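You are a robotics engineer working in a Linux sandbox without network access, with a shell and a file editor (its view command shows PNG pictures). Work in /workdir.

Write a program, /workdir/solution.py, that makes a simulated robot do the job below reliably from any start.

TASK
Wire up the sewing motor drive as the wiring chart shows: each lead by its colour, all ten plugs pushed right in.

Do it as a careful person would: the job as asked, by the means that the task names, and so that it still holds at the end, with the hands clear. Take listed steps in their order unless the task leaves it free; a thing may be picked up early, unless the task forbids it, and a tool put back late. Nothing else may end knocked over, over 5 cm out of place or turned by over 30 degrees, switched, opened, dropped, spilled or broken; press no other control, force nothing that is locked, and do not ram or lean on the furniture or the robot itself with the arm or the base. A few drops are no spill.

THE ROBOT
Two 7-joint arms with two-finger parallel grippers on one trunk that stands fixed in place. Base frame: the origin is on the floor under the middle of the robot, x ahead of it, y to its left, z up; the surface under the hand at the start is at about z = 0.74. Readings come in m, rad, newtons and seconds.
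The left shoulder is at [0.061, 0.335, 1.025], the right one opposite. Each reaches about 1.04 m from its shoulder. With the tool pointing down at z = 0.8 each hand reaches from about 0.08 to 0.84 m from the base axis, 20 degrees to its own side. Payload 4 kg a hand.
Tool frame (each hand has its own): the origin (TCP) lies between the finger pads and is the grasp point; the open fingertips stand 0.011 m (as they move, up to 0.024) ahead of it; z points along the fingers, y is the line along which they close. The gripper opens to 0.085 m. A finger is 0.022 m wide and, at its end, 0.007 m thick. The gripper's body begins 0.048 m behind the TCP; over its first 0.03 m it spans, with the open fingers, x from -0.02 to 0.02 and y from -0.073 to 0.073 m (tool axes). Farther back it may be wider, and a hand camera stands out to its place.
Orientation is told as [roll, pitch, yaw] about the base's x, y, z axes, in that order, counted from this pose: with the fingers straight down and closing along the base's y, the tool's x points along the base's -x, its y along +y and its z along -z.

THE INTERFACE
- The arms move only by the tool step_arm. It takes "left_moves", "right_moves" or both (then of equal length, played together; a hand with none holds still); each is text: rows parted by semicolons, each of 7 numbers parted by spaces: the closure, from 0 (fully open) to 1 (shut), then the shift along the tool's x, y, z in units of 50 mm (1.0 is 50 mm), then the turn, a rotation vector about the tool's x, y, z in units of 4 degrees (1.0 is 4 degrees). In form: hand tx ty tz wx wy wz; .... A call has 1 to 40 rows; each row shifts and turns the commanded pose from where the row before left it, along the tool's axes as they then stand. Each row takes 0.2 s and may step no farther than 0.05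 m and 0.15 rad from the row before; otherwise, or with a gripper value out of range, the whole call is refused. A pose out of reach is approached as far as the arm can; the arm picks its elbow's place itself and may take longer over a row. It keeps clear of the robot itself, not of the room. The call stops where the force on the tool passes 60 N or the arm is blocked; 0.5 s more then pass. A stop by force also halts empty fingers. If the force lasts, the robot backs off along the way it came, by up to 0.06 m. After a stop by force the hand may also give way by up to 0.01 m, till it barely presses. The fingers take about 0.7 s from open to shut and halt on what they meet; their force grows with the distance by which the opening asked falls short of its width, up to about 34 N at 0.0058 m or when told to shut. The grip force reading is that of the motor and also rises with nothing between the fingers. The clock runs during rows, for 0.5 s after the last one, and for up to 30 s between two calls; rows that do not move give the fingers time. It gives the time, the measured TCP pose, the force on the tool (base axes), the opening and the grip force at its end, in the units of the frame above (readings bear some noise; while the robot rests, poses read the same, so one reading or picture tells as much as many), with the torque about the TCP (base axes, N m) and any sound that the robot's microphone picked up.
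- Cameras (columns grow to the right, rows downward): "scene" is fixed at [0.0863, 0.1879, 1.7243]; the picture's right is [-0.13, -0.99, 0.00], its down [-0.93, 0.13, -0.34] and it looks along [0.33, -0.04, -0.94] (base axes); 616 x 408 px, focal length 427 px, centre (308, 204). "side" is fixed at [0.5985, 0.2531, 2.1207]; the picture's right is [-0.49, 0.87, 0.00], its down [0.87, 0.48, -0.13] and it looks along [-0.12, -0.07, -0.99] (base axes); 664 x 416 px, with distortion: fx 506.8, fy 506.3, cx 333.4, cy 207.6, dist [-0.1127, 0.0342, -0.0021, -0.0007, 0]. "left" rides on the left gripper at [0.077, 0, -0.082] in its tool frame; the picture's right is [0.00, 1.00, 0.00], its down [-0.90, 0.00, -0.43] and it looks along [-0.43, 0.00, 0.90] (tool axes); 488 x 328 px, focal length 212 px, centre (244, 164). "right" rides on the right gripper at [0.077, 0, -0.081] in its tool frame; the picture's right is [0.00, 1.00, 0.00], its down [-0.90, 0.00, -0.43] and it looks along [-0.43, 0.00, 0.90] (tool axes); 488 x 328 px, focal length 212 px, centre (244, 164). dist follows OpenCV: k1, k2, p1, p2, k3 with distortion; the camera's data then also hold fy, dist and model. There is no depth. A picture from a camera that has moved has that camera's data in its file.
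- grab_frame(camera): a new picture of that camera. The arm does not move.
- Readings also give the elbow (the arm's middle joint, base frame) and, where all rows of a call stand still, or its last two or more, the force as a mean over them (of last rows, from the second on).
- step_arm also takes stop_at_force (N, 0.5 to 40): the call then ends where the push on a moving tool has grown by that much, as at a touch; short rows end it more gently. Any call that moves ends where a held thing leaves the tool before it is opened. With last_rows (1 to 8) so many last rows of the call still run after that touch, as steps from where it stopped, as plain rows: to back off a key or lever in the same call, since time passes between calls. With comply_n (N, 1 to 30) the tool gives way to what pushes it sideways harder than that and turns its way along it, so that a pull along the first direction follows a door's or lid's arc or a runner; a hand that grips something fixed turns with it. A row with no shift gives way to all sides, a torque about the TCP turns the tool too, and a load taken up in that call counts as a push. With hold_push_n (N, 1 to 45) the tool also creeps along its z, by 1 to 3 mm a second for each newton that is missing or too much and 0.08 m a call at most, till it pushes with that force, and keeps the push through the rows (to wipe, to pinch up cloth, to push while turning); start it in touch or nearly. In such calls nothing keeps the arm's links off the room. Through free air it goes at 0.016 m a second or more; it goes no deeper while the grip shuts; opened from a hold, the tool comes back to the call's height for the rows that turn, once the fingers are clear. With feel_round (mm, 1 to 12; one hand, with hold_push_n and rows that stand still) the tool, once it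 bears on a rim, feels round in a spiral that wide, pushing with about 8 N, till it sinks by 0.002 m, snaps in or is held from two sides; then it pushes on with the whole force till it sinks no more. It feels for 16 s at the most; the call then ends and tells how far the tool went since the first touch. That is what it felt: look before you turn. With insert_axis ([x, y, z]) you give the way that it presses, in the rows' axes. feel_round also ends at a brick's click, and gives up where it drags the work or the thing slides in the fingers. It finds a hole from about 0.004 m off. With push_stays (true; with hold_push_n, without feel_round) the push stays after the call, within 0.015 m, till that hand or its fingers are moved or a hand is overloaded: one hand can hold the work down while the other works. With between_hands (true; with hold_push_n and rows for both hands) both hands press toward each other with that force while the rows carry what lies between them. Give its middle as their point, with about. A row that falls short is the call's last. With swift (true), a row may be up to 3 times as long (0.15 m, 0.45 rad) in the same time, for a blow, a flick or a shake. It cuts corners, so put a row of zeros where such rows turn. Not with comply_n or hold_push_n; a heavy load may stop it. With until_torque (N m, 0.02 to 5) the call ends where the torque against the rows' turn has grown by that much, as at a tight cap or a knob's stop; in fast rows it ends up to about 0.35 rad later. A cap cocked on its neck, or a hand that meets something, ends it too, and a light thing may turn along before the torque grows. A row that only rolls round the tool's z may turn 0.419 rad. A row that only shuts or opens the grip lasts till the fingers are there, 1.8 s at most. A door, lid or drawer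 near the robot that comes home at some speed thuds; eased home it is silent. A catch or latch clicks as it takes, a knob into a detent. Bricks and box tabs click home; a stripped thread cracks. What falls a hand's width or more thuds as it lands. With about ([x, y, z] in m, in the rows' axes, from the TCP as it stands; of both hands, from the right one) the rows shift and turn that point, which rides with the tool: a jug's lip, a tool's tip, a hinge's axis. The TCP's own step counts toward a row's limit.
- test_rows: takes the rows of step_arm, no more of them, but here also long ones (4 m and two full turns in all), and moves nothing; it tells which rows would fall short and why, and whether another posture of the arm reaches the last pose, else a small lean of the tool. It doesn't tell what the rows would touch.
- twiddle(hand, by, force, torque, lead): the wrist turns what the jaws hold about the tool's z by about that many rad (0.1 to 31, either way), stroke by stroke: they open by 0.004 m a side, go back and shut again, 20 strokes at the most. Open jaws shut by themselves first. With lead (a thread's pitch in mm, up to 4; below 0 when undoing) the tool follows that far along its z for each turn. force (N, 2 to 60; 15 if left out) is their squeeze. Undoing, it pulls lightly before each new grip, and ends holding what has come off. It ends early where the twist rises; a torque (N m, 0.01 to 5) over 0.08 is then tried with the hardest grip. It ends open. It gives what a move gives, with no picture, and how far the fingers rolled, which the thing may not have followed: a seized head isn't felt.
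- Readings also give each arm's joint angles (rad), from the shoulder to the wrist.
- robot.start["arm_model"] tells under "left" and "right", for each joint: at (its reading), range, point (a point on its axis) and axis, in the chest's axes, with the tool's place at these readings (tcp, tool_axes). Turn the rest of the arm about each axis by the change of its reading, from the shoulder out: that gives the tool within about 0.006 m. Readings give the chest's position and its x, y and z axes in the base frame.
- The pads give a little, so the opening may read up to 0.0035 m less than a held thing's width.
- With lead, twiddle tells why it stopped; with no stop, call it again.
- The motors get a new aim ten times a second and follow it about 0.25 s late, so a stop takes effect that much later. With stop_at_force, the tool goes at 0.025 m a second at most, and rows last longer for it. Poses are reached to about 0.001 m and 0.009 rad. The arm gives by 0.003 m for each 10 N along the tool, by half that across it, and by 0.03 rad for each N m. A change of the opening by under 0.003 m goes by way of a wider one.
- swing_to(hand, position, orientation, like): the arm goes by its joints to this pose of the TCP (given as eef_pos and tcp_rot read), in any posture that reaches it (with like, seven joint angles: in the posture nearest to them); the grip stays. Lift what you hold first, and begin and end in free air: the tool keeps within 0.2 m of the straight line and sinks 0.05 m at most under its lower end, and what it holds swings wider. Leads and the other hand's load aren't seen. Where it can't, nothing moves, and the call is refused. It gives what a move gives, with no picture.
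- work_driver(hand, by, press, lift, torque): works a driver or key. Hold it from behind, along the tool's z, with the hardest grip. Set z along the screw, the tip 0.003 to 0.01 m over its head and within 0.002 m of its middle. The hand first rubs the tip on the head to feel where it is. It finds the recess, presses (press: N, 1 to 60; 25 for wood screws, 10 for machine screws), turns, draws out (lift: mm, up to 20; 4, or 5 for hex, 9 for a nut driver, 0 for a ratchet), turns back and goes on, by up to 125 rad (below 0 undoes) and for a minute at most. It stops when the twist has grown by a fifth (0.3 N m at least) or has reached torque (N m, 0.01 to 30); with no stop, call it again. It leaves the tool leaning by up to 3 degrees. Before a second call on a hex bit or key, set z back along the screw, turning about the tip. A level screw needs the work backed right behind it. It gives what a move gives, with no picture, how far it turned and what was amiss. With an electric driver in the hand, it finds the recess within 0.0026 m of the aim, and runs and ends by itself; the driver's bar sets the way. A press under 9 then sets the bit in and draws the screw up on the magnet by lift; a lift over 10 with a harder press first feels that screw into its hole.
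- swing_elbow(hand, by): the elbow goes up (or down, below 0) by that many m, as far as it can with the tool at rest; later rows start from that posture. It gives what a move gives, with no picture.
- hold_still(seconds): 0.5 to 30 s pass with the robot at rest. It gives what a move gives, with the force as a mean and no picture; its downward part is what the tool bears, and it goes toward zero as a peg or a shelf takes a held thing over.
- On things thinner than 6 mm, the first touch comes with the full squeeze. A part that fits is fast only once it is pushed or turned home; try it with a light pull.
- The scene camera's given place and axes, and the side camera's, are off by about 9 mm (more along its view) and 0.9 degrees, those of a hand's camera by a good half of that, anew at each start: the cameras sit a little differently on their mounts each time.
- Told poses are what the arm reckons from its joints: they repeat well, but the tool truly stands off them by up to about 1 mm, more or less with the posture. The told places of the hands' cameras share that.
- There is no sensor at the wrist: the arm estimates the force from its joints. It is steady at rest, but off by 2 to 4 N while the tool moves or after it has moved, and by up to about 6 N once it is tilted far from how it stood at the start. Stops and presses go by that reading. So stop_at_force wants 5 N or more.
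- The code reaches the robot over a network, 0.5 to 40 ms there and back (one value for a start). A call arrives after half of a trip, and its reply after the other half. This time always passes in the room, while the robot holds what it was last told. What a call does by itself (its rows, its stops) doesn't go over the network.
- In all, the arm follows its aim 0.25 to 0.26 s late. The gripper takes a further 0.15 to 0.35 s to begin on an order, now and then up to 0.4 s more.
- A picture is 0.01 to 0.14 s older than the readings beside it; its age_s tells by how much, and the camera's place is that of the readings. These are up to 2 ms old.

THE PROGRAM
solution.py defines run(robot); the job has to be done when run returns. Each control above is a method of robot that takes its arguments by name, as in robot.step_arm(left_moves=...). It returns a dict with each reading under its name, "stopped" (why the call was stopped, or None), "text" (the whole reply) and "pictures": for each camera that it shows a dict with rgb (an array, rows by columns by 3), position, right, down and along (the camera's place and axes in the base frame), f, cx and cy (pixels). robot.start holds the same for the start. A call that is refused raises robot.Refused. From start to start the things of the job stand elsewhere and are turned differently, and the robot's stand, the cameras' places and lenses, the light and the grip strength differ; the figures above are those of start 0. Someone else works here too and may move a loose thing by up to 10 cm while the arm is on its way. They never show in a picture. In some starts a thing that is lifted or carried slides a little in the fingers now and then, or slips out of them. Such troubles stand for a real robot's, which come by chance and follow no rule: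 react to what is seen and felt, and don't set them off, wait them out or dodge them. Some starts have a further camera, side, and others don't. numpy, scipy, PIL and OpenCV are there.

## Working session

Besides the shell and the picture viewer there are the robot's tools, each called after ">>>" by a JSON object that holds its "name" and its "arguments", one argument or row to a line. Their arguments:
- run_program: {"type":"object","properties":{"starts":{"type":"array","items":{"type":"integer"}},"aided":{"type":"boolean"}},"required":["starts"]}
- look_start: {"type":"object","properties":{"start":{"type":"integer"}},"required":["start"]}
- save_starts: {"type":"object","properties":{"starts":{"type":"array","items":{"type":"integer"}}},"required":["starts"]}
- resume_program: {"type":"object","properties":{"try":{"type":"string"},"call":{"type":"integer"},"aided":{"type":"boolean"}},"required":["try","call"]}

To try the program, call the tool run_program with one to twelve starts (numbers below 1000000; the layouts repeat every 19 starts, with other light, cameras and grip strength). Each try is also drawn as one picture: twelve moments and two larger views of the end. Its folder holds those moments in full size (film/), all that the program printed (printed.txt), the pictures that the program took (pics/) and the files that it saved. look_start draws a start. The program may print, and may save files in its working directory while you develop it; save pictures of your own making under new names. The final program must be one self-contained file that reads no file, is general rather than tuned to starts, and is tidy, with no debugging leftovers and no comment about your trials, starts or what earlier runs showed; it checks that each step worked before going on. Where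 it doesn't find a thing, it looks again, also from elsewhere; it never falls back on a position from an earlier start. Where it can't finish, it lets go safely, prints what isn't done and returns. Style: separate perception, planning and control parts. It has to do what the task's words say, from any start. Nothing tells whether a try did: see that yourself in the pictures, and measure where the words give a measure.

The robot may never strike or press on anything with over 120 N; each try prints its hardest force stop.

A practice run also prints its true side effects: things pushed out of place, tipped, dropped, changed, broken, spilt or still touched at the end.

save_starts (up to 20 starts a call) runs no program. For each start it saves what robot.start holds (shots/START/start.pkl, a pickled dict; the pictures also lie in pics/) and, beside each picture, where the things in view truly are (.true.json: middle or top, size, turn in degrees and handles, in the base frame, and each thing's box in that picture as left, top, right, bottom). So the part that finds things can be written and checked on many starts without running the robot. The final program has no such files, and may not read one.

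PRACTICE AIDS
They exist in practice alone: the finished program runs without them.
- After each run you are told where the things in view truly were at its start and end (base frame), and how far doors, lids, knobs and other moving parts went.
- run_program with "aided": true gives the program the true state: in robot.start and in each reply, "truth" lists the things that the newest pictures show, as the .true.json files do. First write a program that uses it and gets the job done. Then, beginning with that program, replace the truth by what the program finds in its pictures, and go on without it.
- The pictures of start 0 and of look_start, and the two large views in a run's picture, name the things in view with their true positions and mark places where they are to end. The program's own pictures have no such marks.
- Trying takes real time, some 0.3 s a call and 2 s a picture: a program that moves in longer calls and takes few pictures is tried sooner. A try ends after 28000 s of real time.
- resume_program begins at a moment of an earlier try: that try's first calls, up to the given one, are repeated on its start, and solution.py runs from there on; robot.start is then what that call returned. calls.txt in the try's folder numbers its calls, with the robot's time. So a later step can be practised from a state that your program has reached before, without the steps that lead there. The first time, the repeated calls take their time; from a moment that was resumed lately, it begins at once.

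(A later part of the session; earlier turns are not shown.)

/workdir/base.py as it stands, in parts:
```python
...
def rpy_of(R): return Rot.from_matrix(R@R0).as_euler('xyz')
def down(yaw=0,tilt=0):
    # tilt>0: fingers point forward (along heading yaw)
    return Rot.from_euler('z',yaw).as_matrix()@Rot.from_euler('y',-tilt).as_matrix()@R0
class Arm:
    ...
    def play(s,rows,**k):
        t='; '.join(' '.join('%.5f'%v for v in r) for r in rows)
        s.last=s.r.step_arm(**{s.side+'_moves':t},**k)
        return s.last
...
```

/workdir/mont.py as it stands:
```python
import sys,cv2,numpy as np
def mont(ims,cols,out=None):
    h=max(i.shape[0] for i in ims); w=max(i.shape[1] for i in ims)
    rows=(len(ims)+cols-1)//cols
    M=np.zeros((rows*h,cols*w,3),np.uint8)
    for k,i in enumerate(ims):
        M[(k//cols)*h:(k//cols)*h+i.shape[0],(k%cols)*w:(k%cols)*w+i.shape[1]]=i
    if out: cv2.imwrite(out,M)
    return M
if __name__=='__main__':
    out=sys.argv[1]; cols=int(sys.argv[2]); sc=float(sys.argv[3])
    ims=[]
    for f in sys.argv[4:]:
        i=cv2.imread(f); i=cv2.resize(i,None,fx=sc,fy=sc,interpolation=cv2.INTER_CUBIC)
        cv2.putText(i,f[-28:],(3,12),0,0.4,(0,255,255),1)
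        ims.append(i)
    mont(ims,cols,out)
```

View /workdir/view/a.png

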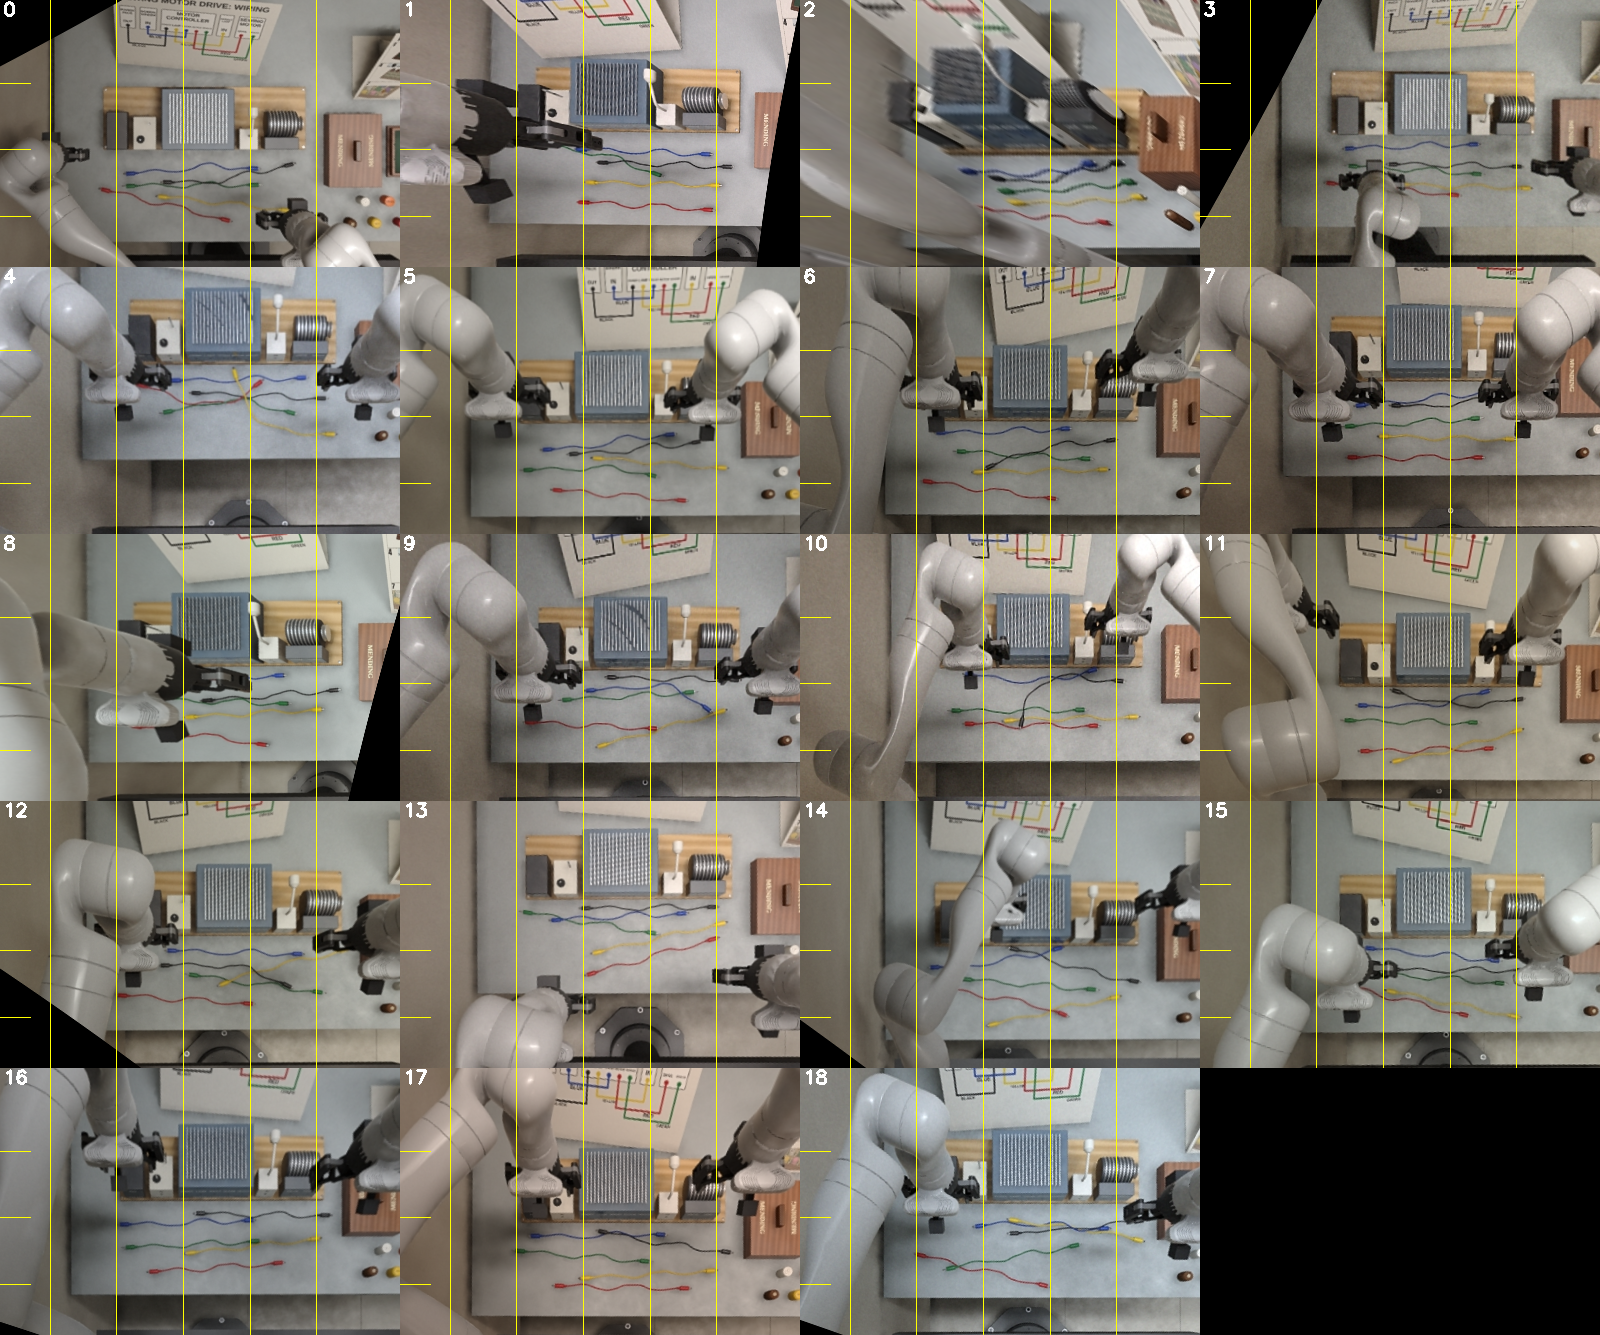

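```bash
cd /workdir; cat > kin.py <<'E'
class Chain:
    def __init__(self, start, side):
        m = start["arm_model"][side]
        axes = np.array(start["chest axes"]).T
        origin = np.array(start["chest position"])
        self.at = np.array(m["at"]); self.limits = np.array(m["range"])
        self.points = np.array(m["point"]) @ axes.T + origin
        self.axes = np.array(m["axis"]) @ axes.T
        self.tcp = axes @ np.array(m["tcp"]) + origin
        self.tool = axes @ np.array(m["tool_axes"]).T
        self.shoulder = self.points[1]
        self.wrist = self.tool.T @ (self.points[5] - self.tcp)
    def forward(self, q):
        turns = Rot.from_rotvec(self.axes * (q - self.at)[:, None]).as_matrix()
        R, t = np.eye(3), np.zeros(3)
        points, axes = [], []
        for point, axis, turn in zip(self.points, self.axes, turns):
            points.append(R @ point + t); axes.append(R @ axis)
            t = t + R @ (point - turn @ point); R = R @ turn
        return R @ self.tcp + t, R @ self.tool, np.array(points), np.array(axes)
    def solve(self, p, R, offset, q):
        reach = p + R @ self.wrist - self.shoulder
        left = np.cross([0, 0, 1.], reach); left /= np.linalg.norm(left)
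        q = np.array(q, float)
        for _ in range(60):
            tcp, tool, points, axes = self.forward(q)
            err = np.r_[p - tcp, 0.3 * Rot.from_matrix(R @ tool.T).as_rotvec(), offset - left @ (points[3] - self.shoulder)]
            if np.abs(err).max() < 3e-4: return q
            swing = np.cross(axes, points[3] - points) @ left; swing[3:] = 0
            J = np.vstack([np.cross(axes, tcp - points).T, 0.3 * axes.T, swing])
            dq = np.linalg.solve(J.T @ J + 1e-4 * np.eye(7), J.T @ err)
            q += dq * min(1, 0.4 / np.abs(dq).max())
        return None
    def postures(self, p, R, offset):
        reach = p + R @ self.wrist - self.shoulder
        az = np.arctan2(reach[1], reach[0]) * self.axes[0][2]
        q = self.solve(p, R, offset, [az, 0.6, 0, 1.8, 0, 0.7, 0])
        if q is None: return []
        if q[1] < 0: q = q * [1, -1, 1, 1, 1, 1, 1] + [np.pi, 0, np.pi, 0, 0, 0, 0]
        flip = q * [1, 1, 1, 1, 1, -1, 1] + [0, 0, 0, 0, np.pi, 0, np.pi]
        return [(a + np.pi) % (2 * np.pi) - np.pi for a in (q, flip)]
    def margin(self, q):
        return min((q - self.limits[:, 0]).min(), (self.limits[:, 1] - q).min())
E
cat > t3.py <<'E'
exec(open('base.py').read()); exec(open('kin.py').read())
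np.set_printoptions(precision=2,suppress=True,linewidth=200)
st=pickle.load(open('shots/0/start.pkl','rb'))
C=Chain(st,'left'); print(C.wrist,C.shoulder)
print(C.forward(np.array([0.88, 1.155, 1.522, 2.063, -1.353, 1.279, -1.976]))[:3])
t=np.radians(8)
for name,p,yaw in [('pick',(0.43,0.355,0.77),97),('pick near',(0.3,0.3,0.77),90),('pickR',(0.44,0,0.77),-90),('OUT',(0.485,0.39,0.805),0),('mid',(0.485,0.15,0.805),0),('far',(0.635,0.1,0.805),0)]:
    for off in (-0.2,-0.1,0,0.1,0.2):
        qs=C.postures(np.array(p),down(np.radians(yaw),t),off)
        print(name,off,*[f'{q} {C.margin(q):.2f}' for q in qs], C.forward(qs[0])[2][3] if qs else None)
E
python3 t3.py
```

```text
[ 0.    0.   -0.31] [0.06 0.34 1.02]
(array([0.49, 0.31, 0.8 ]), array([[-0.99, -0.  ,  0.14],
       [-0.  ,  1.  ,  0.  ],
       [-0.14,  0.  , -0.99]]), array([[0.06, 0.33, 0.9 ],
       [0.06, 0.33, 1.02],
       [0.19, 0.19, 1.11],
       [0.32, 0.04, 1.19],
       [0.4 , 0.22, 1.13],
       [0.45, 0.31, 1.11],
       [0.47, 0.31, 0.94]]))
pick -0.2 [ 0.73  0.87  1.04  2.12 -0.96  0.74  2.36] 0.41 [ 0.73  0.87  1.04  2.12  2.18 -0.74 -0.78] 0.41 [0.31 0.12 1.29]
pick -0.1 [ 0.44  0.69  0.56  2.11 -0.46  0.49  1.87] 0.42 [ 0.44  0.69  0.56  2.11  2.69 -0.49 -1.27] 0.37 [0.31 0.22 1.35]
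pick 0 [0.06 0.63 0.03 2.09 0.28 0.45 1.15] 0.44 [ 0.06  0.63  0.03  2.09 -2.86 -0.45 -1.99] 0.20 [0.31 0.32 1.36]
pick 0.1 [-0.31  0.71 -0.51  2.08  0.84  0.63  0.62] 0.45 [-0.31  0.71 -0.51  2.08 -2.3  -0.63 -2.53] 0.45 [0.32 0.42 1.35]
pick 0.2 [-0.59  0.91 -0.97  2.07  1.17  0.95  0.33] 0.46 [-0.59  0.91 -0.97  2.07 -1.98 -0.95 -2.81] 0.24 [0.33 0.52 1.29]
pick near -0.2 [ 1.05  0.79  1.11  2.52 -1.22  0.59  2.65] 0.01 [ 1.05  0.79  1.11  2.52  1.92 -0.59 -0.49] 0.01 [0.22 0.07 1.32]
pick near -0.1 [ 0.76  0.59  0.63  2.51 -0.86  0.26  2.21] 0.02 [ 0.76  0.59  0.63  2.51  2.28 -0.26 -0.93] 0.02 [0.24 0.17 1.37]
pick near 0 [0.32 0.53 0.04 2.49 0.61 0.2  0.68] 0.04 [ 0.32  0.53  0.04  2.49 -2.53 -0.2  -2.46] 0.04 [0.26 0.27 1.39]
pick near 0.1 [-0.12  0.61 -0.55  2.47  1.19  0.47  0.05] 0.06 [-0.12  0.61 -0.55  2.47 -1.95 -0.47 -3.09] -0.03 [0.29 0.36 1.37]
pick near 0.2 [-0.4   0.81 -1.01  2.47  1.34  0.81 -0.14] 0.07 [-0.4   0.81 -1.01  2.47 -1.81 -0.81  3.  ] 0.05 [0.33 0.46 1.32]
pickR -0.2 [ 1.26  1.01  1.05  1.77 -1.19  1.06 -1.28] 0.76 [ 1.26  1.01  1.05  1.77  1.95 -1.06  1.86] 0.76 [ 0.18 -0.01  1.24]
pickR -0.1 [ 0.99  0.81  0.55  1.76 -0.8   0.73 -1.55] 0.77 [ 0.99  0.81  0.55  1.76  2.34 -0.73  1.6 ] 0.72 [0.23 0.08 1.31]
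pickR 0 [ 0.66  0.76  0.02  1.75 -0.24  0.56 -2.01] 0.78 [ 0.66  0.76  0.02  1.75  2.9  -0.56  1.13] 0.15 [0.29 0.16 1.33]
pickR 0.1 [ 0.33  0.83 -0.5   1.73  0.46  0.6  -2.61] 0.44 [ 0.33  0.83 -0.5   1.73 -2.68 -0.6   0.53] 0.37 [0.35 0.24 1.31]
pickR 0.2 [ 0.08  1.04 -1.    1.72  1.03  0.86 -3.05] 0.01 [ 0.08  1.04 -1.    1.72 -2.12 -0.86  0.09] 0.81 [0.42 0.31 1.24]
OUT -0.2 [ 0.56  0.82  1.11  2.06 -1.14  0.86 -1.93] 0.47 [ 0.56  0.82  1.11  2.06  2.   -0.86  1.21] 0.47 [0.33 0.17 1.31]
OUT -0.1 [ 0.28  0.62  0.61  2.05 -0.77  0.55 -2.25] 0.48 [ 0.28  0.62  0.61  2.05  2.37 -0.55  0.89] 0.48 [0.3  0.27 1.36]
OUT 0 [-0.14  0.56  0.03  2.04 -0.09  0.41 -2.9 ] 0.16 [-0.14  0.56  0.03  2.04  3.05 -0.41  0.25] 0.01 [0.28 0.37 1.38]
OUT 0.1 [-0.55  0.64 -0.56  2.02  0.68  0.5   2.66] 0.39 [-0.55  0.64 -0.56  2.02 -2.46 -0.5  -0.48] 0.51 [0.27 0.47 1.36]
OUT 0.2 [-0.83  0.86 -1.04  2.01  1.13  0.8   2.27] 0.52 [-0.83  0.86 -1.04  2.01 -2.01 -0.8  -0.87] 0.52 [0.27 0.57 1.3 ]
mid -0.2 [ 1.12  0.87  1.1   1.94 -1.04  0.85 -2.64] 0.42 [ 1.12  0.87  1.1   1.94  2.1  -0.85  0.5 ] 0.59 [0.21 0.04 1.29]
mid -0.1 [ 0.84  0.67  0.6   1.93 -0.59  0.57 -3.03] 0.02 [ 0.84  0.67  0.6   1.93  2.55 -0.57  0.11] 0.50 [0.24 0.14 1.35]
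mid 0 [0.45 0.61 0.02 1.92 0.1  0.49 2.62] 0.43 [ 0.45  0.61  0.02  1.92 -3.04 -0.49 -0.52] 0.01 [0.28 0.23 1.37]
mid 0.1 [ 0.07  0.69 -0.54  1.9   0.74  0.62  2.05] 0.63 [ 0.07  0.69 -0.54  1.9  -2.41 -0.62 -1.09] 0.63 [0.33 0.32 1.35]
mid 0.2 [-0.2   0.91 -1.04  1.89  1.15  0.93  1.73] 0.64 [-0.2   0.91 -1.04  1.89 -2.   -0.93 -1.41] 0.64 [0.38 0.4  1.29]
far -0.2 [ 0.96  1.2   1.29  1.34 -1.18  1.27 -2.84] 0.22 [ 0.96  1.2   1.29  1.34  1.96 -1.27  0.31] 0.78 [0.3  0.01 1.17]
far -0.1 [ 0.72  0.94  0.61  1.33 -0.56  0.91  3.12] -0.07 [ 0.72  0.94  0.61  1.33  2.58 -0.91 -0.02] 0.47 [0.32 0.11 1.27]
far 0 [0.42 0.88 0.02 1.31 0.05 0.82 2.7 ] 0.35 [ 0.42  0.88  0.02  1.31 -3.09 -0.82 -0.44] -0.04 [0.36 0.2  1.29]
far 0.1 [ 0.12  0.96 -0.57  1.3   0.66  0.94  2.3 ] 0.75 [ 0.12  0.96 -0.57  1.3  -2.48 -0.94 -0.84] 0.57 [0.4  0.29 1.27]
far 0.2 [-0.1   1.26 -1.28  1.29  1.31  1.34  2.01] 0.71 [-0.1   1.26 -1.28  1.29 -1.83 -1.34 -1.13] 0.71 [0.46 0.38 1.16]
```

```bash
cd /workdir; cat > base2.py <<'E'
def plugs(truth,col):
    lead=[t for t in truth if t['name']==col+' lead'][0]
    out=[]
    for t in truth:
        if t['name']==col+' plug':
            c=np.array(t['centre']); k=min(lead['corners'],key=lambda q:np.linalg.norm(c-q))
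            a=np.radians(t['yaw']+90); d=np.array([np.cos(a),np.sin(a),0])
            if d@(c-k)<0: d=-d
            out.append((c,d))
    return sorted(out,key=lambda q:-q[0][1])
class Arm2(Arm):
    def __init__(s,robot,side):
        super().__init__(robot,side); s.cmd=(s.p,s.R); s.chain=Chain(robot.start,side)
    def rows(s,p,R,step=0.04,turn=0.14,grip=None):
        if grip is not None: s.grip=grip
        p0,Ra=s.cmd
        rv=Rot.from_matrix(Ra.T@R).as_rotvec()
        n=int(max(1,np.ceil(np.linalg.norm(p-p0)/step),np.ceil(np.linalg.norm(rv)/turn)))
        out=[]
        for k in range(n):
            Rk=Ra@Rot.from_rotvec(rv*k/n).as_matrix()
            d=Rk.T@(p-p0)/n/0.05
            out.append([s.grip,*d,*(np.degrees(rv/n)/4)])
        s.cmd=(p,R)
        return out
    def go(s,p,R,step=0.04,turn=0.14,grip=None,**k):
        p=np.array(p,float)
        r=s.play(s.rows(p,R,step,turn,grip),**k)
        s.say('go',p,R); return r
    def say(s,w,p=None,R=None):
        r=s.last
        if p is None: p,R=s.cmd
        ex=[l for l in r['text'].split('\n') if not l.startswith(('right_','chest','left_','time_s')) and 'joints allow' not in l]
        print(r['time_s'],s.side[0],w,p.round(3),'err',((s.p-p)*1000).round(1),np.round(Rot.from_matrix(s.R@R.T).as_rotvec()*1000),'F',r[s.side+'_ft_force'],'w',r[s.side+'_gripper_width'],r[s.side+'_grip_force'],np.round(r[s.side+'_joint angles'],1),r['stopped'] or '',*ex)
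    def swing(s,p,R,off=-0.12):
        p=np.array(p,float)
        q=s.chain.postures(p,R,off)[1]
        s.last=s.r.swing_to(hand=s.side,position=list(map(float,p)),orientation=list(map(float,rpy_of(R))),like=list(map(float,q)))
        s.cmd=(p,R); s.say('swing')
E
cat base.py kin.py base2.py > solution.py; cat >> solution.py <<'E'
def run(robot):
    L=Arm2(robot,'left'); Rr=Arm2(robot,'right')
    log=[]
    def shot(a):
        r=robot.grab_frame(camera=a.side); log.append((a.side,r,L.last)); 
        print('   ',[(t['centre'],t['yaw'],t['tilt']) for t in r['truth'] if t['name']=='blue plug'])
        return r
    tilt=np.radians(8)
    c,d=plugs(robot.start['truth'],'blue')[0]
    S=np.array([0.5056,0.313,0.7857])
    Rr.swing([0.35,-0.45,1.05],down(0,0))
    L.swing([0.42,0.3,1.02],down(0,0))
    G=np.array([0,0,0.019])
    R=down(np.arctan2(d[1],d[0]),tilt)
    g=c-0.003*d; g[2]=0.7465
    L.go(g-R@G+[0,0,0.2],R,grip=0.7)
    L.go(g-R@G+[0,0,0.03],R); shot(L)
    L.go(g-R@G,R,step=0.01); shot(L)
    L.go(g-R@G,R,grip=1); shot(L)
    L.go(g-R@G+[0,0,0.05],R,step=0.015); shot(L)
    R=down(0,tilt)
    X=np.array([1.,0,0])
    L.go(S-0.036*X-R@G,R,step=0.015); L.go(S-0.031*X-R@G,R); shot(L)
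    for k in range(9):
        L.go(S-(0.027-0.002*k)*X-R@G,R,stop_at_force=30)
        if k%2==0: shot(L)
        if L.last['stopped']: break
    shot(L)
    L.cmd=(L.p,L.R)
    L.go(L.p,L.R,grip=0.7)
    L.go(L.p+[-0.01,0,0.04],R); shot(L)
    L.go(L.p+[0.05,0,0.05],down(0,-0.3)); shot(L)
    pickle.dump(log,open('log.pkl','wb'))
E
```

```text
(no output)
```

>>> {"name": "run_program", "arguments": {
  "starts": [0],
  "aided": true
}}

```text
start 0: the program ran to its end; ended at 50 s after 34 calls; force stops 0; side effects: none; picture: runs/004_start0/film.png
truly, at the start (base frame, m): black lead middle [0.417, 0.062, 0.744]; black plug middle [0.402, 0.247, 0.746], turned -2.0 degrees; black plug middle [0.454, -0.121, 0.746], turned -166.0 degrees; yellow lead middle [0.338, 0.076, 0.742]; yellow plug middle [0.358, 0.261, 0.746], turned 178.0 degrees; yellow plug middle [0.317, -0.11, 0.746], turned 180.0 degrees; blue lead middle [0.442, 0.172, 0.742]; blue plug middle [0.429, 0.358, 0.746], turned -173.0 degrees; blue plug middle [0.444, -0.013, 0.746], turned -162.0 degrees; red lead middle [0.333, 0.253, 0.742]; red plug middle [0.378, 0.434, 0.746], turned 171.0 degrees; red plug middle [0.288, 0.072, 0.746], turned 172.0 degrees; green lead middle [0.393, 0.171, 0.742]; green plug middle [0.391, 0.36, 0.746], turned -175.0 degrees; green plug middle [0.394, -0.018, 0.746], turned -172.0 degrees; case lid middle [0.5, -0.305, 0.776], turned -180.0 degrees
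truly, at the end (base frame, m): black lead middle [0.417, 0.061, 0.744]; black plug middle [0.402, 0.247, 0.747], turned -2.0 degrees; black plug middle [0.455, -0.121, 0.747], turned -160.0 degrees; yellow lead middle [0.338, 0.076, 0.742]; yellow plug middle [0.358, 0.261, 0.746], turned 178.0 degrees; yellow plug middle [0.317, -0.11, 0.746], turned 180.0 degrees; blue lead middle [0.417, 0.181, 0.755]; blue plug middle [0.491, 0.313, 0.783], turned -6.0 degrees; blue plug middle [0.442, 0.002, 0.747], turned 16.0 degrees; red lead middle [0.333, 0.253, 0.742]; red plug middle [0.378, 0.434, 0.746], turned 171.0 degrees; red plug middle [0.288, 0.072, 0.746], turned 172.0 degrees; green lead middle [0.393, 0.171, 0.742]; green plug middle [0.391, 0.36, 0.746], turned -175.0 degrees; green plug middle [0.394, -0.018, 0.746], turned -173.0 degrees; grey darning wool middle [0.348, -0.488, 0.761], turned -90.0 degrees
7 [ 0.7  0.7  0.9  2.1  2.1 -0.6  0.9] 
39.0 l go [0.472 0.313 0.805] err [-0.2  0.4 -0.3] [-0.  2.  5.] F [-1.0, 0.2, 2.6] w 0.0127 33.5 [ 0.7  0.7  0.9  2.1  2.1 -0.7  0.9] 
    [([0.476, 0.314, 0.785], -81.0, 90), ([0.442, 0.0, 0.747], 15.0, 90)]
39.8 l go [0.476 0.313 0.805] err [ 0.5  0.9 -0.1] [ 0.  4. -2.] F [-2.7, 1.9, 0.2] w 0.0127 34.0 [ 0.7  0.7  0.9  2.1  2.1 -0.7  0.9] 
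    [([0.481, 0.314, 0.786], -81.0, 90), ([0.442, 0.002, 0.747], 16.0, 90)]
40.5 l go [0.478 0.313 0.805] err [-0.2  0.5 -0.1] [ 0.  4. -4.] F [-4.2, 1.8, 1.0] w 0.0127 33.6 [ 0.7  0.7  0.9  2.1  2.1 -0.7  0.9] 
41.2 l go [0.48  0.313 0.805] err [-1.7  0.3 -0.6] [ 0.  8. -2.] F [-6.8, 1.4, -1.2] w 0.0127 33.7 [ 0.7  0.7  0.9  2.1  2.2 -0.7  0.9] 
    [([0.483, 0.313, 0.785], -68.0, 90), ([0.442, 0.002, 0.747], 16.0, 90)]
42.0 l go [0.482 0.313 0.805] err [-2.9  0.1 -1.7] [-2. 13. -4.] F [-9.1, 0.1, -0.6] w 0.0127 34.0 [ 0.7  0.7  0.9  2.1  2.2 -0.7  0.9] 
42.7 l go [0.484 0.313 0.805] err [-2.7 -0.1 -2.4] [-2. 14. -4.] F [-8.4, -1.4, -1.9] w 0.0127 34.3 [ 0.7  0.7  0.9  2.1  2.2 -0.7  0.9] 
    [([0.486, 0.313, 0.783], -8.0, 87), ([0.442, 0.002, 0.747], 16.0, 90)]
43.4 l go [0.486 0.313 0.805] err [-4.3  0.  -2.4] [-2. 16. -4.] F [-9.6, -0.5, -0.8] w 0.0127 34.0 [ 0.7  0.7  0.9  2.1  2.2 -0.7  0.9] 
44.2 l go [0.488 0.313 0.805] err [-5.4  0.  -2.3] [-2. 18. -4.] F [-11.5, 0.1, 0.3] w 0.0127 33.5 [ 0.7  0.7  0.9  2.1  2.2 -0.7  0.9] 
    [([0.487, 0.313, 0.783], -7.0, 87), ([0.442, 0.002, 0.747], 16.0, 90)]
44.9 l go [0.49  0.313 0.805] err [-6.5  0.  -2.3] [-2. 19. -2.] F [-13.3, 0.9, 1.8] w 0.0127 33.6 [ 0.7  0.7  0.9  2.1  2.2 -0.7  0.9] 
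45.6 l go [0.492 0.313 0.805] err [-5.   0.1 -2.6] [-2. 18. -3.] F [-10.7, -1.4, 0.9] w 0.0127 34.1 [ 0.7  0.7  0.9  2.   2.2 -0.7  0.9]  heard: snap
    [([0.491, 0.313, 0.783], -6.0, 87), ([0.442, 0.002, 0.747], 16.0, 90)]
    [([0.491, 0.313, 0.783], -6.0, 87), ([0.442, 0.002, 0.747], 16.0, 90)]
47.2 l go [0.487 0.313 0.802] err [0.1 0.  0.1] [0. 0. 0.] F [-1.2, -0.5, 1.4] w 0.0256 0.0 [ 0.7  0.7  0.9  2.1  2.2 -0.7  0.9] 
48.2 l go [0.477 0.313 0.842] err [4.1 0.1 2.4] [  0. -15.   4.] F [-1.7, 1.2, 0.2] w 0.0256 0.1 [ 0.7  0.6  1.   2.1  2.3 -0.7  0.8] 
    [([0.491, 0.313, 0.783], -6.0, 87), ([0.442, 0.002, 0.747], 16.0, 90)]
49.5 l go [0.531 0.313 0.894] err [ 4.  -0.9  3.2] [  4. -23.   1.] F [0.8, 3.0, 1.7] w 0.0256 0.1 [ 0.5  0.9  1.   1.3  2.5 -1.5  0.5] 
    [([0.491, 0.313, 0.783], -6.0, 87), ([0.442, 0.002, 0.747], 16.0, 90)]
```

```bash
cd /workdir; D=$(ls -d runs/* | tail -1); cut -c1-420 $D/printed.txt; python3 mont.py view/a.png 4 1 $(ls $D/pics/*.png | grep -v 000_)
```

```text
14.7 r swing [ 0.35 -0.45  1.05] err [-0.2 -0.4  0.1] [-0. -5. -2.] F [0.2, 2.0, 0.4] w 0.0852 0.0 [-1.6  0.3 -1.6  1.8 -2.8 -1.3  0. ] 
26.5 l swing [0.42 0.3  1.02] err [0.  0.1 0.1] [-2. -3.  2.] F [0.8, 1.5, 0.2] w 0.0852 0.0 [ 1.1  0.3  1.3  1.8  2.8 -1.3  0.3] 
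29.6 l go [0.43  0.352 0.965] err [0.1 0.2 0.2] [0. 0. 0.] F [-1.1, 0.8, 0.5] w 0.026 0.1 [ 1.   0.8  1.7  1.9  2.5 -1.3 -0.9] 
31.3 l go [0.43  0.352 0.795] err [-0.5  0.9 -0.1] [2. 2. 2.] F [-1.3, 2.8, 1.7] w 0.026 0.2 [ 0.9  1.   1.3  2.1  2.1 -1.  -0.7] 
    [([0.429, 0.358, 0.746], -173.0, 90), ([0.444, -0.013, 0.746], -162.0, 90)]
32.6 l go [0.43  0.352 0.765] err [-0.2  0.9 -0.1] [2. 2. 0.] F [0.6, -0.5, 1.7] w 0.026 0.1 [ 0.8  1.1  1.3  2.1  2.  -1.  -0.6] 
    [([0.429, 0.358, 0.746], -173.0, 90), ([0.444, -0.013, 0.746], -162.0, 90)]
33.8 l go [0.43  0.352 0.765] err [0.1 0.9 0.4] [2. 0. 0.] F [0.6, -0.1, 2.3] w 0.0127 34.0 [ 0.8  1.1  1.3  2.1  2.  -1.  -0.6] 
    [([0.429, 0.358, 0.747], 8.0, 90), ([0.444, -0.013, 0.746], -174.0, 90)]
35.1 l go [0.43  0.352 0.815] err [-0.5  0.3  0.4] [0. 0. 0.] F [-0.4, -0.1, 0.3] w 0.0127 34.2 [ 0.9  1.   1.4  2.1  2.1 -1.  -0.7] 
    [([0.429, 0.358, 0.797], 9.0, 90), ([0.445, -0.01, 0.746], -179.0, 90)]
38.3 l go [0.467 0.313 0.805] err [ 0.2  0.2 -0.3] [-2.  2.  3.] F [0.4, 1.1, 1.6] w 0.0127 33.7 [ 0.7  0.7  0.9  2.1  2.1 -0.6  0.9] 
39.0 l go [0.472 0.313 0.805] err [-0.2  0.4 -0.3] [-0.  2.  5.] F [-1.0, 0.2, 2.6] w 0.0127 33.5 [ 0.7  0.7  0.9  2.1  2.1 -0.7  0.9] 
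    [([0.476, 0.314, 0.785], -81.0, 90), ([0.442, 0.0, 0.747], 15.0, 90)]
39.8 l go [0.476 0.313 0.805] err [ 0.5  0.9 -0.1] [ 0.  4. -2.] F [-2.7, 1.9, 0.2] w 0.0127 34.0 [ 0.7  0.7  0.9  2.1  2.1 -0.7  0.9] 
    [([0.481, 0.314, 0.786], -81.0, 90), ([0.442, 0.002, 0.747], 16.0, 90)]
40.5 l go [0.478 0.313 0.805] err [-0.2  0.5 -0.1] [ 0.  4. -4.] F [-4.2, 1.8, 1.0] w 0.0127 33.6 [ 0.7  0.7  0.9  2.1  2.1 -0.7  0.9] 
41.2 l go [0.48  0.313 0.805] err [-1.7  0.3 -0.6] [ 0.  8. -2.] F [-6.8, 1.4, -1.2] w 0.0127 33.7 [ 0.7  0.7  0.9  2.1  2.2 -0.7  0.9] 
    [([0.483, 0.313, 0.785], -68.0, 90), ([0.442, 0.002, 0.747], 16.0, 90)]
42.0 l go [0.482 0.313 0.805] err [-2.9  0.1 -1.7] [-2. 13. -4.] F [-9.1, 0.1, -0.6] w 0.0127 34.0 [ 0.7  0.7  0.9  2.1  2.2 -0.7  0.9] 
42.7 l go [0.484 0.313 0.805] err [-2.7 -0.1 -2.4] [-2. 14. -4.] F [-8.4, -1.4, -1.9] w 0.0127 34.3 [ 0.7  0.7  0.9  2.1  2.2 -0.7  0.9] 
    [([0.486, 0.313, 0.783], -8.0, 87), ([0.442, 0.002, 0.747], 16.0, 90)]
43.4 l go [0.486 0.313 0.805] err [-4.3  0.  -2.4] [-2. 16. -4.] F [-9.6, -0.5, -0.8] w 0.0127 34.0 [ 0.7  0.7  0.9  2.1  2.2 -0.7  0.9] 
44.2 l go [0.488 0.313 0.805] err [-5.4  0.  -2.3] [-2. 18. -4.] F [-11.5, 0.1, 0.3] w 0.0127 33.5 [ 0.7  0.7  0.9  2.1  2.2 -0.7  0.9] 
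    [([0.487, 0.313, 0.783], -7.0, 87), ([0.442, 0.002, 0.747], 16.0, 90)]
44.9 l go [0.49  0.313 0.805] err [-6.5  0.  -2.3] [-2. 19. -2.] F [-13.3, 0.9, 1.8] w 0.0127 33.6 [ 0.7  0.7  0.9  2.1  2.2 -0.7  0.9] 
45.6 l go [0.492 0.313 0.805] err [-5.   0.1 -2.6] [-2. 18. -3.] F [-10.7, -1.4, 0.9] w 0.0127 34.1 [ 0.7  0.7  0.9  2.   2.2 -0.7  0.9]  heard: snap
    [([0.491, 0.313, 0.783], -6.0, 87), ([0.442, 0.002, 0.747], 16.0, 90)]
    [([0.491, 0.313, 0.783], -6.0, 87), ([0.442, 0.002, 0.747], 16.0, 90)]
47.2 l go [0.487 0.313 0.802] err [0.1 0.  0.1] [0. 0. 0.] F [-1.2, -0.5, 1.4] w 0.0256 0.0 [ 0.7  0.7  0.9  2.1  2.2 -0.7  0.9] 
48.2 l go [0.477 0.313 0.842] err [4.1 0.1 2.4] [  0. -15.   4.] F [-1.7, 1.2, 0.2] w 0.0256 0.1 [ 0.7  0.6  1.   2.1  2.3 -0.7  0.8] 
    [([0.491, 0.313, 0.783], -6.0, 87), ([0.442, 0.002, 0.747], 16.0, 90)]
49.5 l go [0.531 0.313 0.894] err [ 4.  -0.9  3.2] [  4. -23.   1.] F [0.8, 3.0, 1.7] w 0.0256 0.1 [ 0.5  0.9  1.   1.3  2.5 -1.5  0.5] 
    [([0.491, 0.313, 0.783], -6.0, 87), ([0.442, 0.002, 0.747], 16.0, 90)]
```

View /workdir/view/a.png

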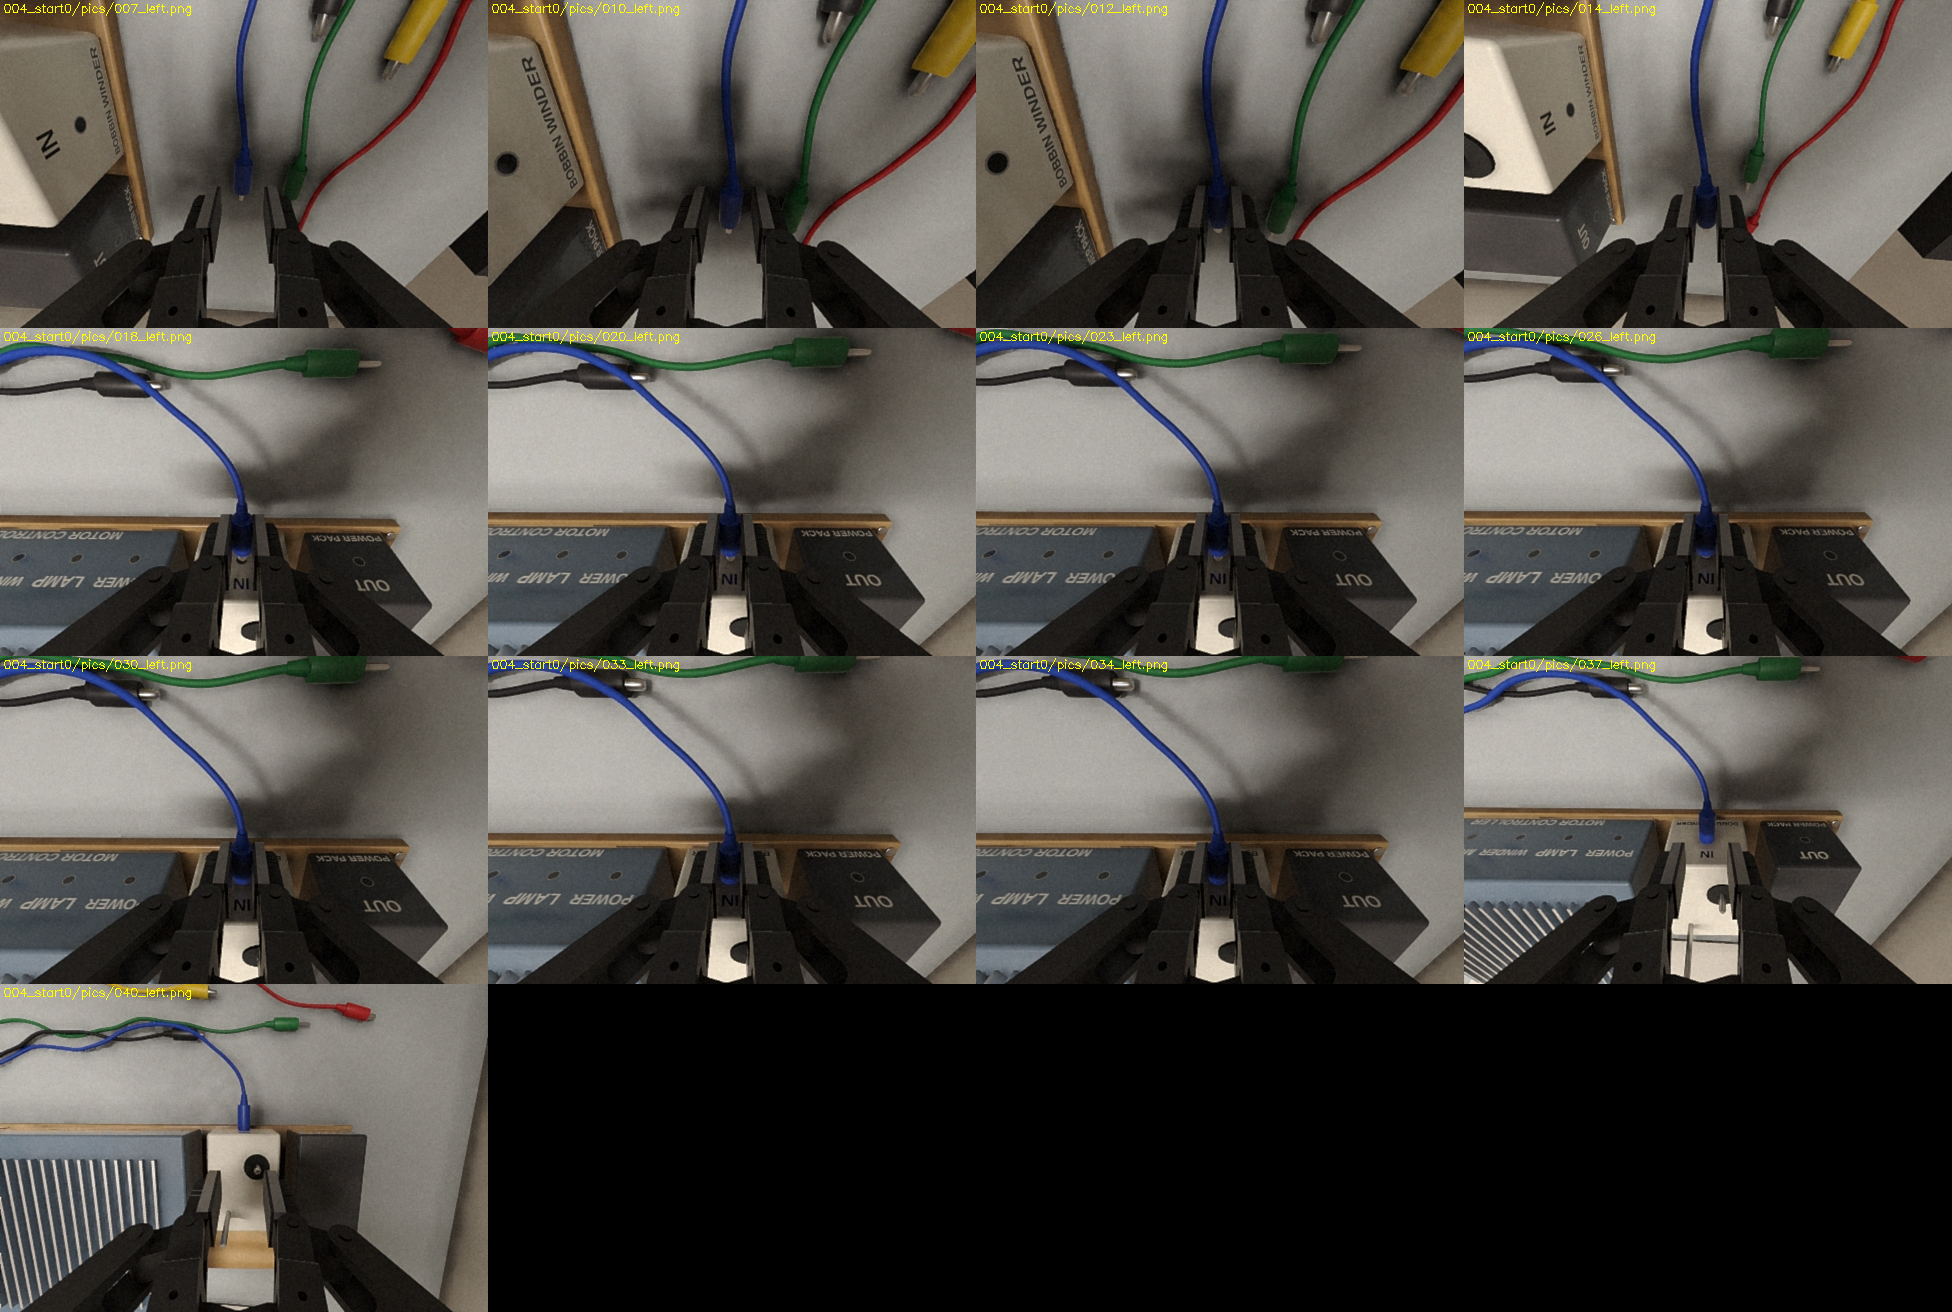

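```bash
cd /workdir; cat base.py kin.py base2.py > solution.py; cat >> solution.py <<'E'
def run(robot):
    L=Arm2(robot,'left'); Rr=Arm2(robot,'right')
    tilt=np.radians(8)
    Rr.go([0.35,-0.4,1.05],down(0,0))
    L.swing([0.42,0.3,1.02],down(0,0))
    X=np.array([1.,0,0])
    quiet=L.say; 
    for col,S,half in (('green',np.array([0.5045,0.0795,0.7835]),0.025),('blue',np.array([0.5045,0.1595,0.7835]),0.023)):
        L.say=lambda *a:None
        L.go([0.40,0.25,0.92],down(0,0),grip=0.7)
        tr=robot.grab_frame(camera='left')['truth']
        c,d=plugs(tr,col)[0]
        G=np.array([0,0,0.019])
        R=down(np.arctan2(d[1],d[0]),tilt)
        g=c+(0.020-half)*d; g[2]=0.7465
        L.go(g-R@G+[0,0,0.05],R,grip=0.72)
        L.go(g-R@G,R,step=0.01)
        L.go(g-R@G,R,grip=1)
        L.go(g-R@G+[0,0,0.07],R,step=0.015)
        ahead=2*half-0.020
        def true(r):
            t=[t for t in r['truth'] if t['name']==col+' plug']
            t=min(t,key=lambda t:np.linalg.norm(t['centre']-L.p))
            return t['centre'],t['tilt'],'inhand',((t['centre']-L.p)@L.R*1000).round(1)
        R=down(0,tilt)
        L.go(S-(ahead+0.02)*X-R@G+[0,0,0.03],R,step=0.02)
        robot.grab_frame(camera='left')
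        for dy,dz,pitch,mode in [(0,0,0,0),(0,.002,0,0),(0,-.002,0,0),(.002,0,0,0),(-.002,0,0,0),(0,.003,0,0),(0,-.003,0,0),(.003,0,0,0),(-.003,0,0,0),(0,0,6,0),(0,.004,0,1),(.003,-.003,0,1),(0,0,12,0),(0,0,-5,0)]:
            R=down(0,tilt+np.radians(pitch)); a=down(0,np.radians(pitch))@[-1,0,0]
            P=S+[0,dy,dz]-ahead*a-R@G
            L.go(P-0.004*X,R,step=0.01); r=L.go(P-0.004*X,R)
            print('TEST',col,dy,dz,pitch,mode,true(r))
            L.say=quiet
            if mode==0:
                L.go(P+(2*half-0.046+0.0095+0.014)*X,R,step=0.003,stop_at_force=24)
            else:
                L.play([[1,0,0,0,0,0,0]]*3,hold_push_n=20,feel_round=6,insert_axis=list(R.T@X)); L.say('feel')
            print('     ',true(L.last))
            L.say=lambda *a:None
            L.last=robot.hold_still(seconds=0.5)
            L.say=quiet; L.say('still'); L.say=lambda *a:None
            # find where the command stands: back off, read
            L.cmd=(L.p,L.R)
            F=[]
            for k in range(8):
                L.play([[1,*(L.R.T@X*-0.004/0.05),0,0,0]]); F.append((L.last['left_ft_force'][0],round(L.p[0],4)))
            print('     pull',F)
            L.cmd=(L.p,L.R)
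        L.go(L.p+[-0.04,0,0.0],down(0,tilt)); L.go(L.p*[1,1,0]+[0,0,0.768],down(0,tilt),step=0.01); L.go(L.p,L.R,grip=0.7); L.go(L.p+[0,0,0.08],L.R)
E
```

```text
(no output)
```

>>> {"name": "run_program", "arguments": {
  "starts": [0],
  "aided": true
}}

```text
start 0: the program ran to its end; ended at 404 s after 362 calls; force stops 0; side effects: none; picture: runs/005_start0/film.png
truly, at the start (base frame, m): black lead middle [0.417, 0.062, 0.744]; black plug middle [0.402, 0.247, 0.746], turned -2.0 degrees; black plug middle [0.454, -0.121, 0.746], turned -166.0 degrees; yellow lead middle [0.338, 0.076, 0.742]; yellow plug middle [0.358, 0.261, 0.746], turned 178.0 degrees; yellow plug middle [0.317, -0.11, 0.746], turned 180.0 degrees; blue lead middle [0.442, 0.172, 0.742]; blue plug middle [0.429, 0.358, 0.746], turned -173.0 degrees; blue plug middle [0.444, -0.013, 0.746], turned -162.0 degrees; red lead middle [0.333, 0.253, 0.742]; red plug middle [0.378, 0.434, 0.746], turned 171.0 degrees; red plug middle [0.288, 0.072, 0.746], turned 172.0 degrees; green lead middle [0.393, 0.171, 0.742]; green plug middle [0.391, 0.36, 0.746], turned -175.0 degrees; green plug middle [0.394, -0.018, 0.746], turned -172.0 degrees; case lid middle [0.5, -0.305, 0.776], turned -180.0 degrees
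truly, at the end (base frame, m): black lead middle [0.411, 0.06, 0.742]; black plug middle [0.401, 0.245, 0.747], turned -180.0 degrees; black plug middle [0.456, -0.12, 0.747], turned -151.0 degrees; yellow lead middle [0.337, 0.076, 0.742]; yellow plug middle [0.358, 0.261, 0.747], turned -176.0 degrees; yellow plug middle [0.317, -0.11, 0.747], turned -170.0 degrees; blue lead middle [0.416, 0.11, 0.744]; blue plug middle [0.458, 0.209, 0.747], turned 104.0 degrees; blue plug middle [0.456, -0.044, 0.747], turned 176.0 degrees; red lead middle [0.333, 0.253, 0.742]; red plug middle [0.379, 0.434, 0.747], turned 178.0 degrees; red plug middle [0.283, 0.072, 0.747], turned 173.0 degrees; green lead middle [0.326, 0.004, 0.749]; green plug middle [0.428, 0.094, 0.747], turned 118.0 degrees; green plug middle [0.402, -0.117, 0.747], turned 65.0 degrees; orange pin pot middle [0.348, -0.413, 0.758], turned -90.0 degrees
127 33.6 [ 0.9  0.7  0.8  1.9  2.4 -0.7  0.3] stopped in row 3 (left hand): it sank and bears again, or is held from two sides; the commanded pose is now the measured one the left tool went since the first touch: [0.01, -0.0025, 0.0025] heard: snap stopped in row 3 (left hand): it sank and bears again, or is held from two sides; the commanded pose is now the measured one
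      ([0.492, 0.16, 0.782], 89, 'inhand', array([-2.1, -0.1, 18.9]))
370.9 l still [0.472 0.162 0.799] err [16.5 -2.2  1.4] [ -9.  60. -11.] F [-1.0, -0.5, 1.4] w 0.0127 33.3 [ 0.9  0.7  0.8  1.9  2.4 -0.7  0.3] 
     pull [(5.0, np.float64(0.4883)), (8.1, np.float64(0.4862)), (-1.1, np.float64(0.4768)), (-1.4, np.float64(0.4724)), (-0.9, np.float64(0.4687)), (-1.1, np.float64(0.4645)), (1.2, np.float64(0.4608)), (-0.4, np.float64(0.4562))]
TEST blue 0 0 12 0 ([0.477, 0.159, 0.779], 104, 'inhand', array([-1.6, -0.2, 18.7]))
381.1 l go [0.496 0.16  0.796] err [-16.1   0.4  -1.5] [ 4. 16. -2.] F [-2.1, 0.0, -1.2] w 0.0127 34.1 [ 1.   0.7  0.7  2.2  2.  -0.3  0.6] stopped in row 10 (left hand): the force on the tool changed by as much as was asked; the commanded pose now lies on the row's line, as far along as the tool got stopped in row 10 (left hand): the force on the tool changed by as much as was asked; the commanded pose now lies on the row's line, as far along as the tool got
      ([0.488, 0.16, 0.777], 102, 'inhand', array([-1.9,  0. , 19.1]))
382.1 l still [0.496 0.16  0.796] err [-16.3   0.4  -1.7] [ 0.  7. -4.] F [-0.4, -0.4, -3.9] w 0.0127 34.3 [ 1.   0.7  0.7  2.2  2.  -0.3  0.6] 
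     pull [(4.0, np.float64(0.4797)), (2.3, np.float64(0.4727)), (-0.4, np.float64(0.4681)), (-0.2, np.float64(0.4639)), (-1.6, np.float64(0.4601)), (-1.3, np.float64(0.4558)), (0.6, np.float64(0.4519)), (-1.0, np.float64(0.4475))]
TEST blue 0 0 -5 0 ([0.477, 0.159, 0.787], 86, 'inhand', array([-2.4, -0.5, 18.4]))
392.5 l go [0.501 0.16  0.805] err [-12.2   0.2  -2. ] [ 7. 26.  0.] F [-19.6, 3.4, 1.2] w 0.0127 33.8 [ 0.9  0.8  0.8  1.8  2.4 -0.9  0.3]  heard: snap
      ([0.491, 0.16, 0.784], 84, 'inhand', array([-1.6,  0.2, 18.7]))
393.6 l still [0.501 0.16  0.805] err [-12.1   0.2  -2.1] [ 7. 26.  0.] F [-19.5, 3.3, 1.2] w 0.0127 33.7 [ 0.9  0.8  0.8  1.8  2.4 -0.9  0.3] 
     pull [(-13.8, np.float64(0.4888)), (-8.9, np.float64(0.4887)), (-3.2, np.float64(0.4886)), (2.2, np.float64(0.4884)), (9.9, np.float64(0.4882)), (9.4, np.float64(0.4837)), (-2.2, np.float64(0.473)), (-1.3, np.float64(0.4685))]
```

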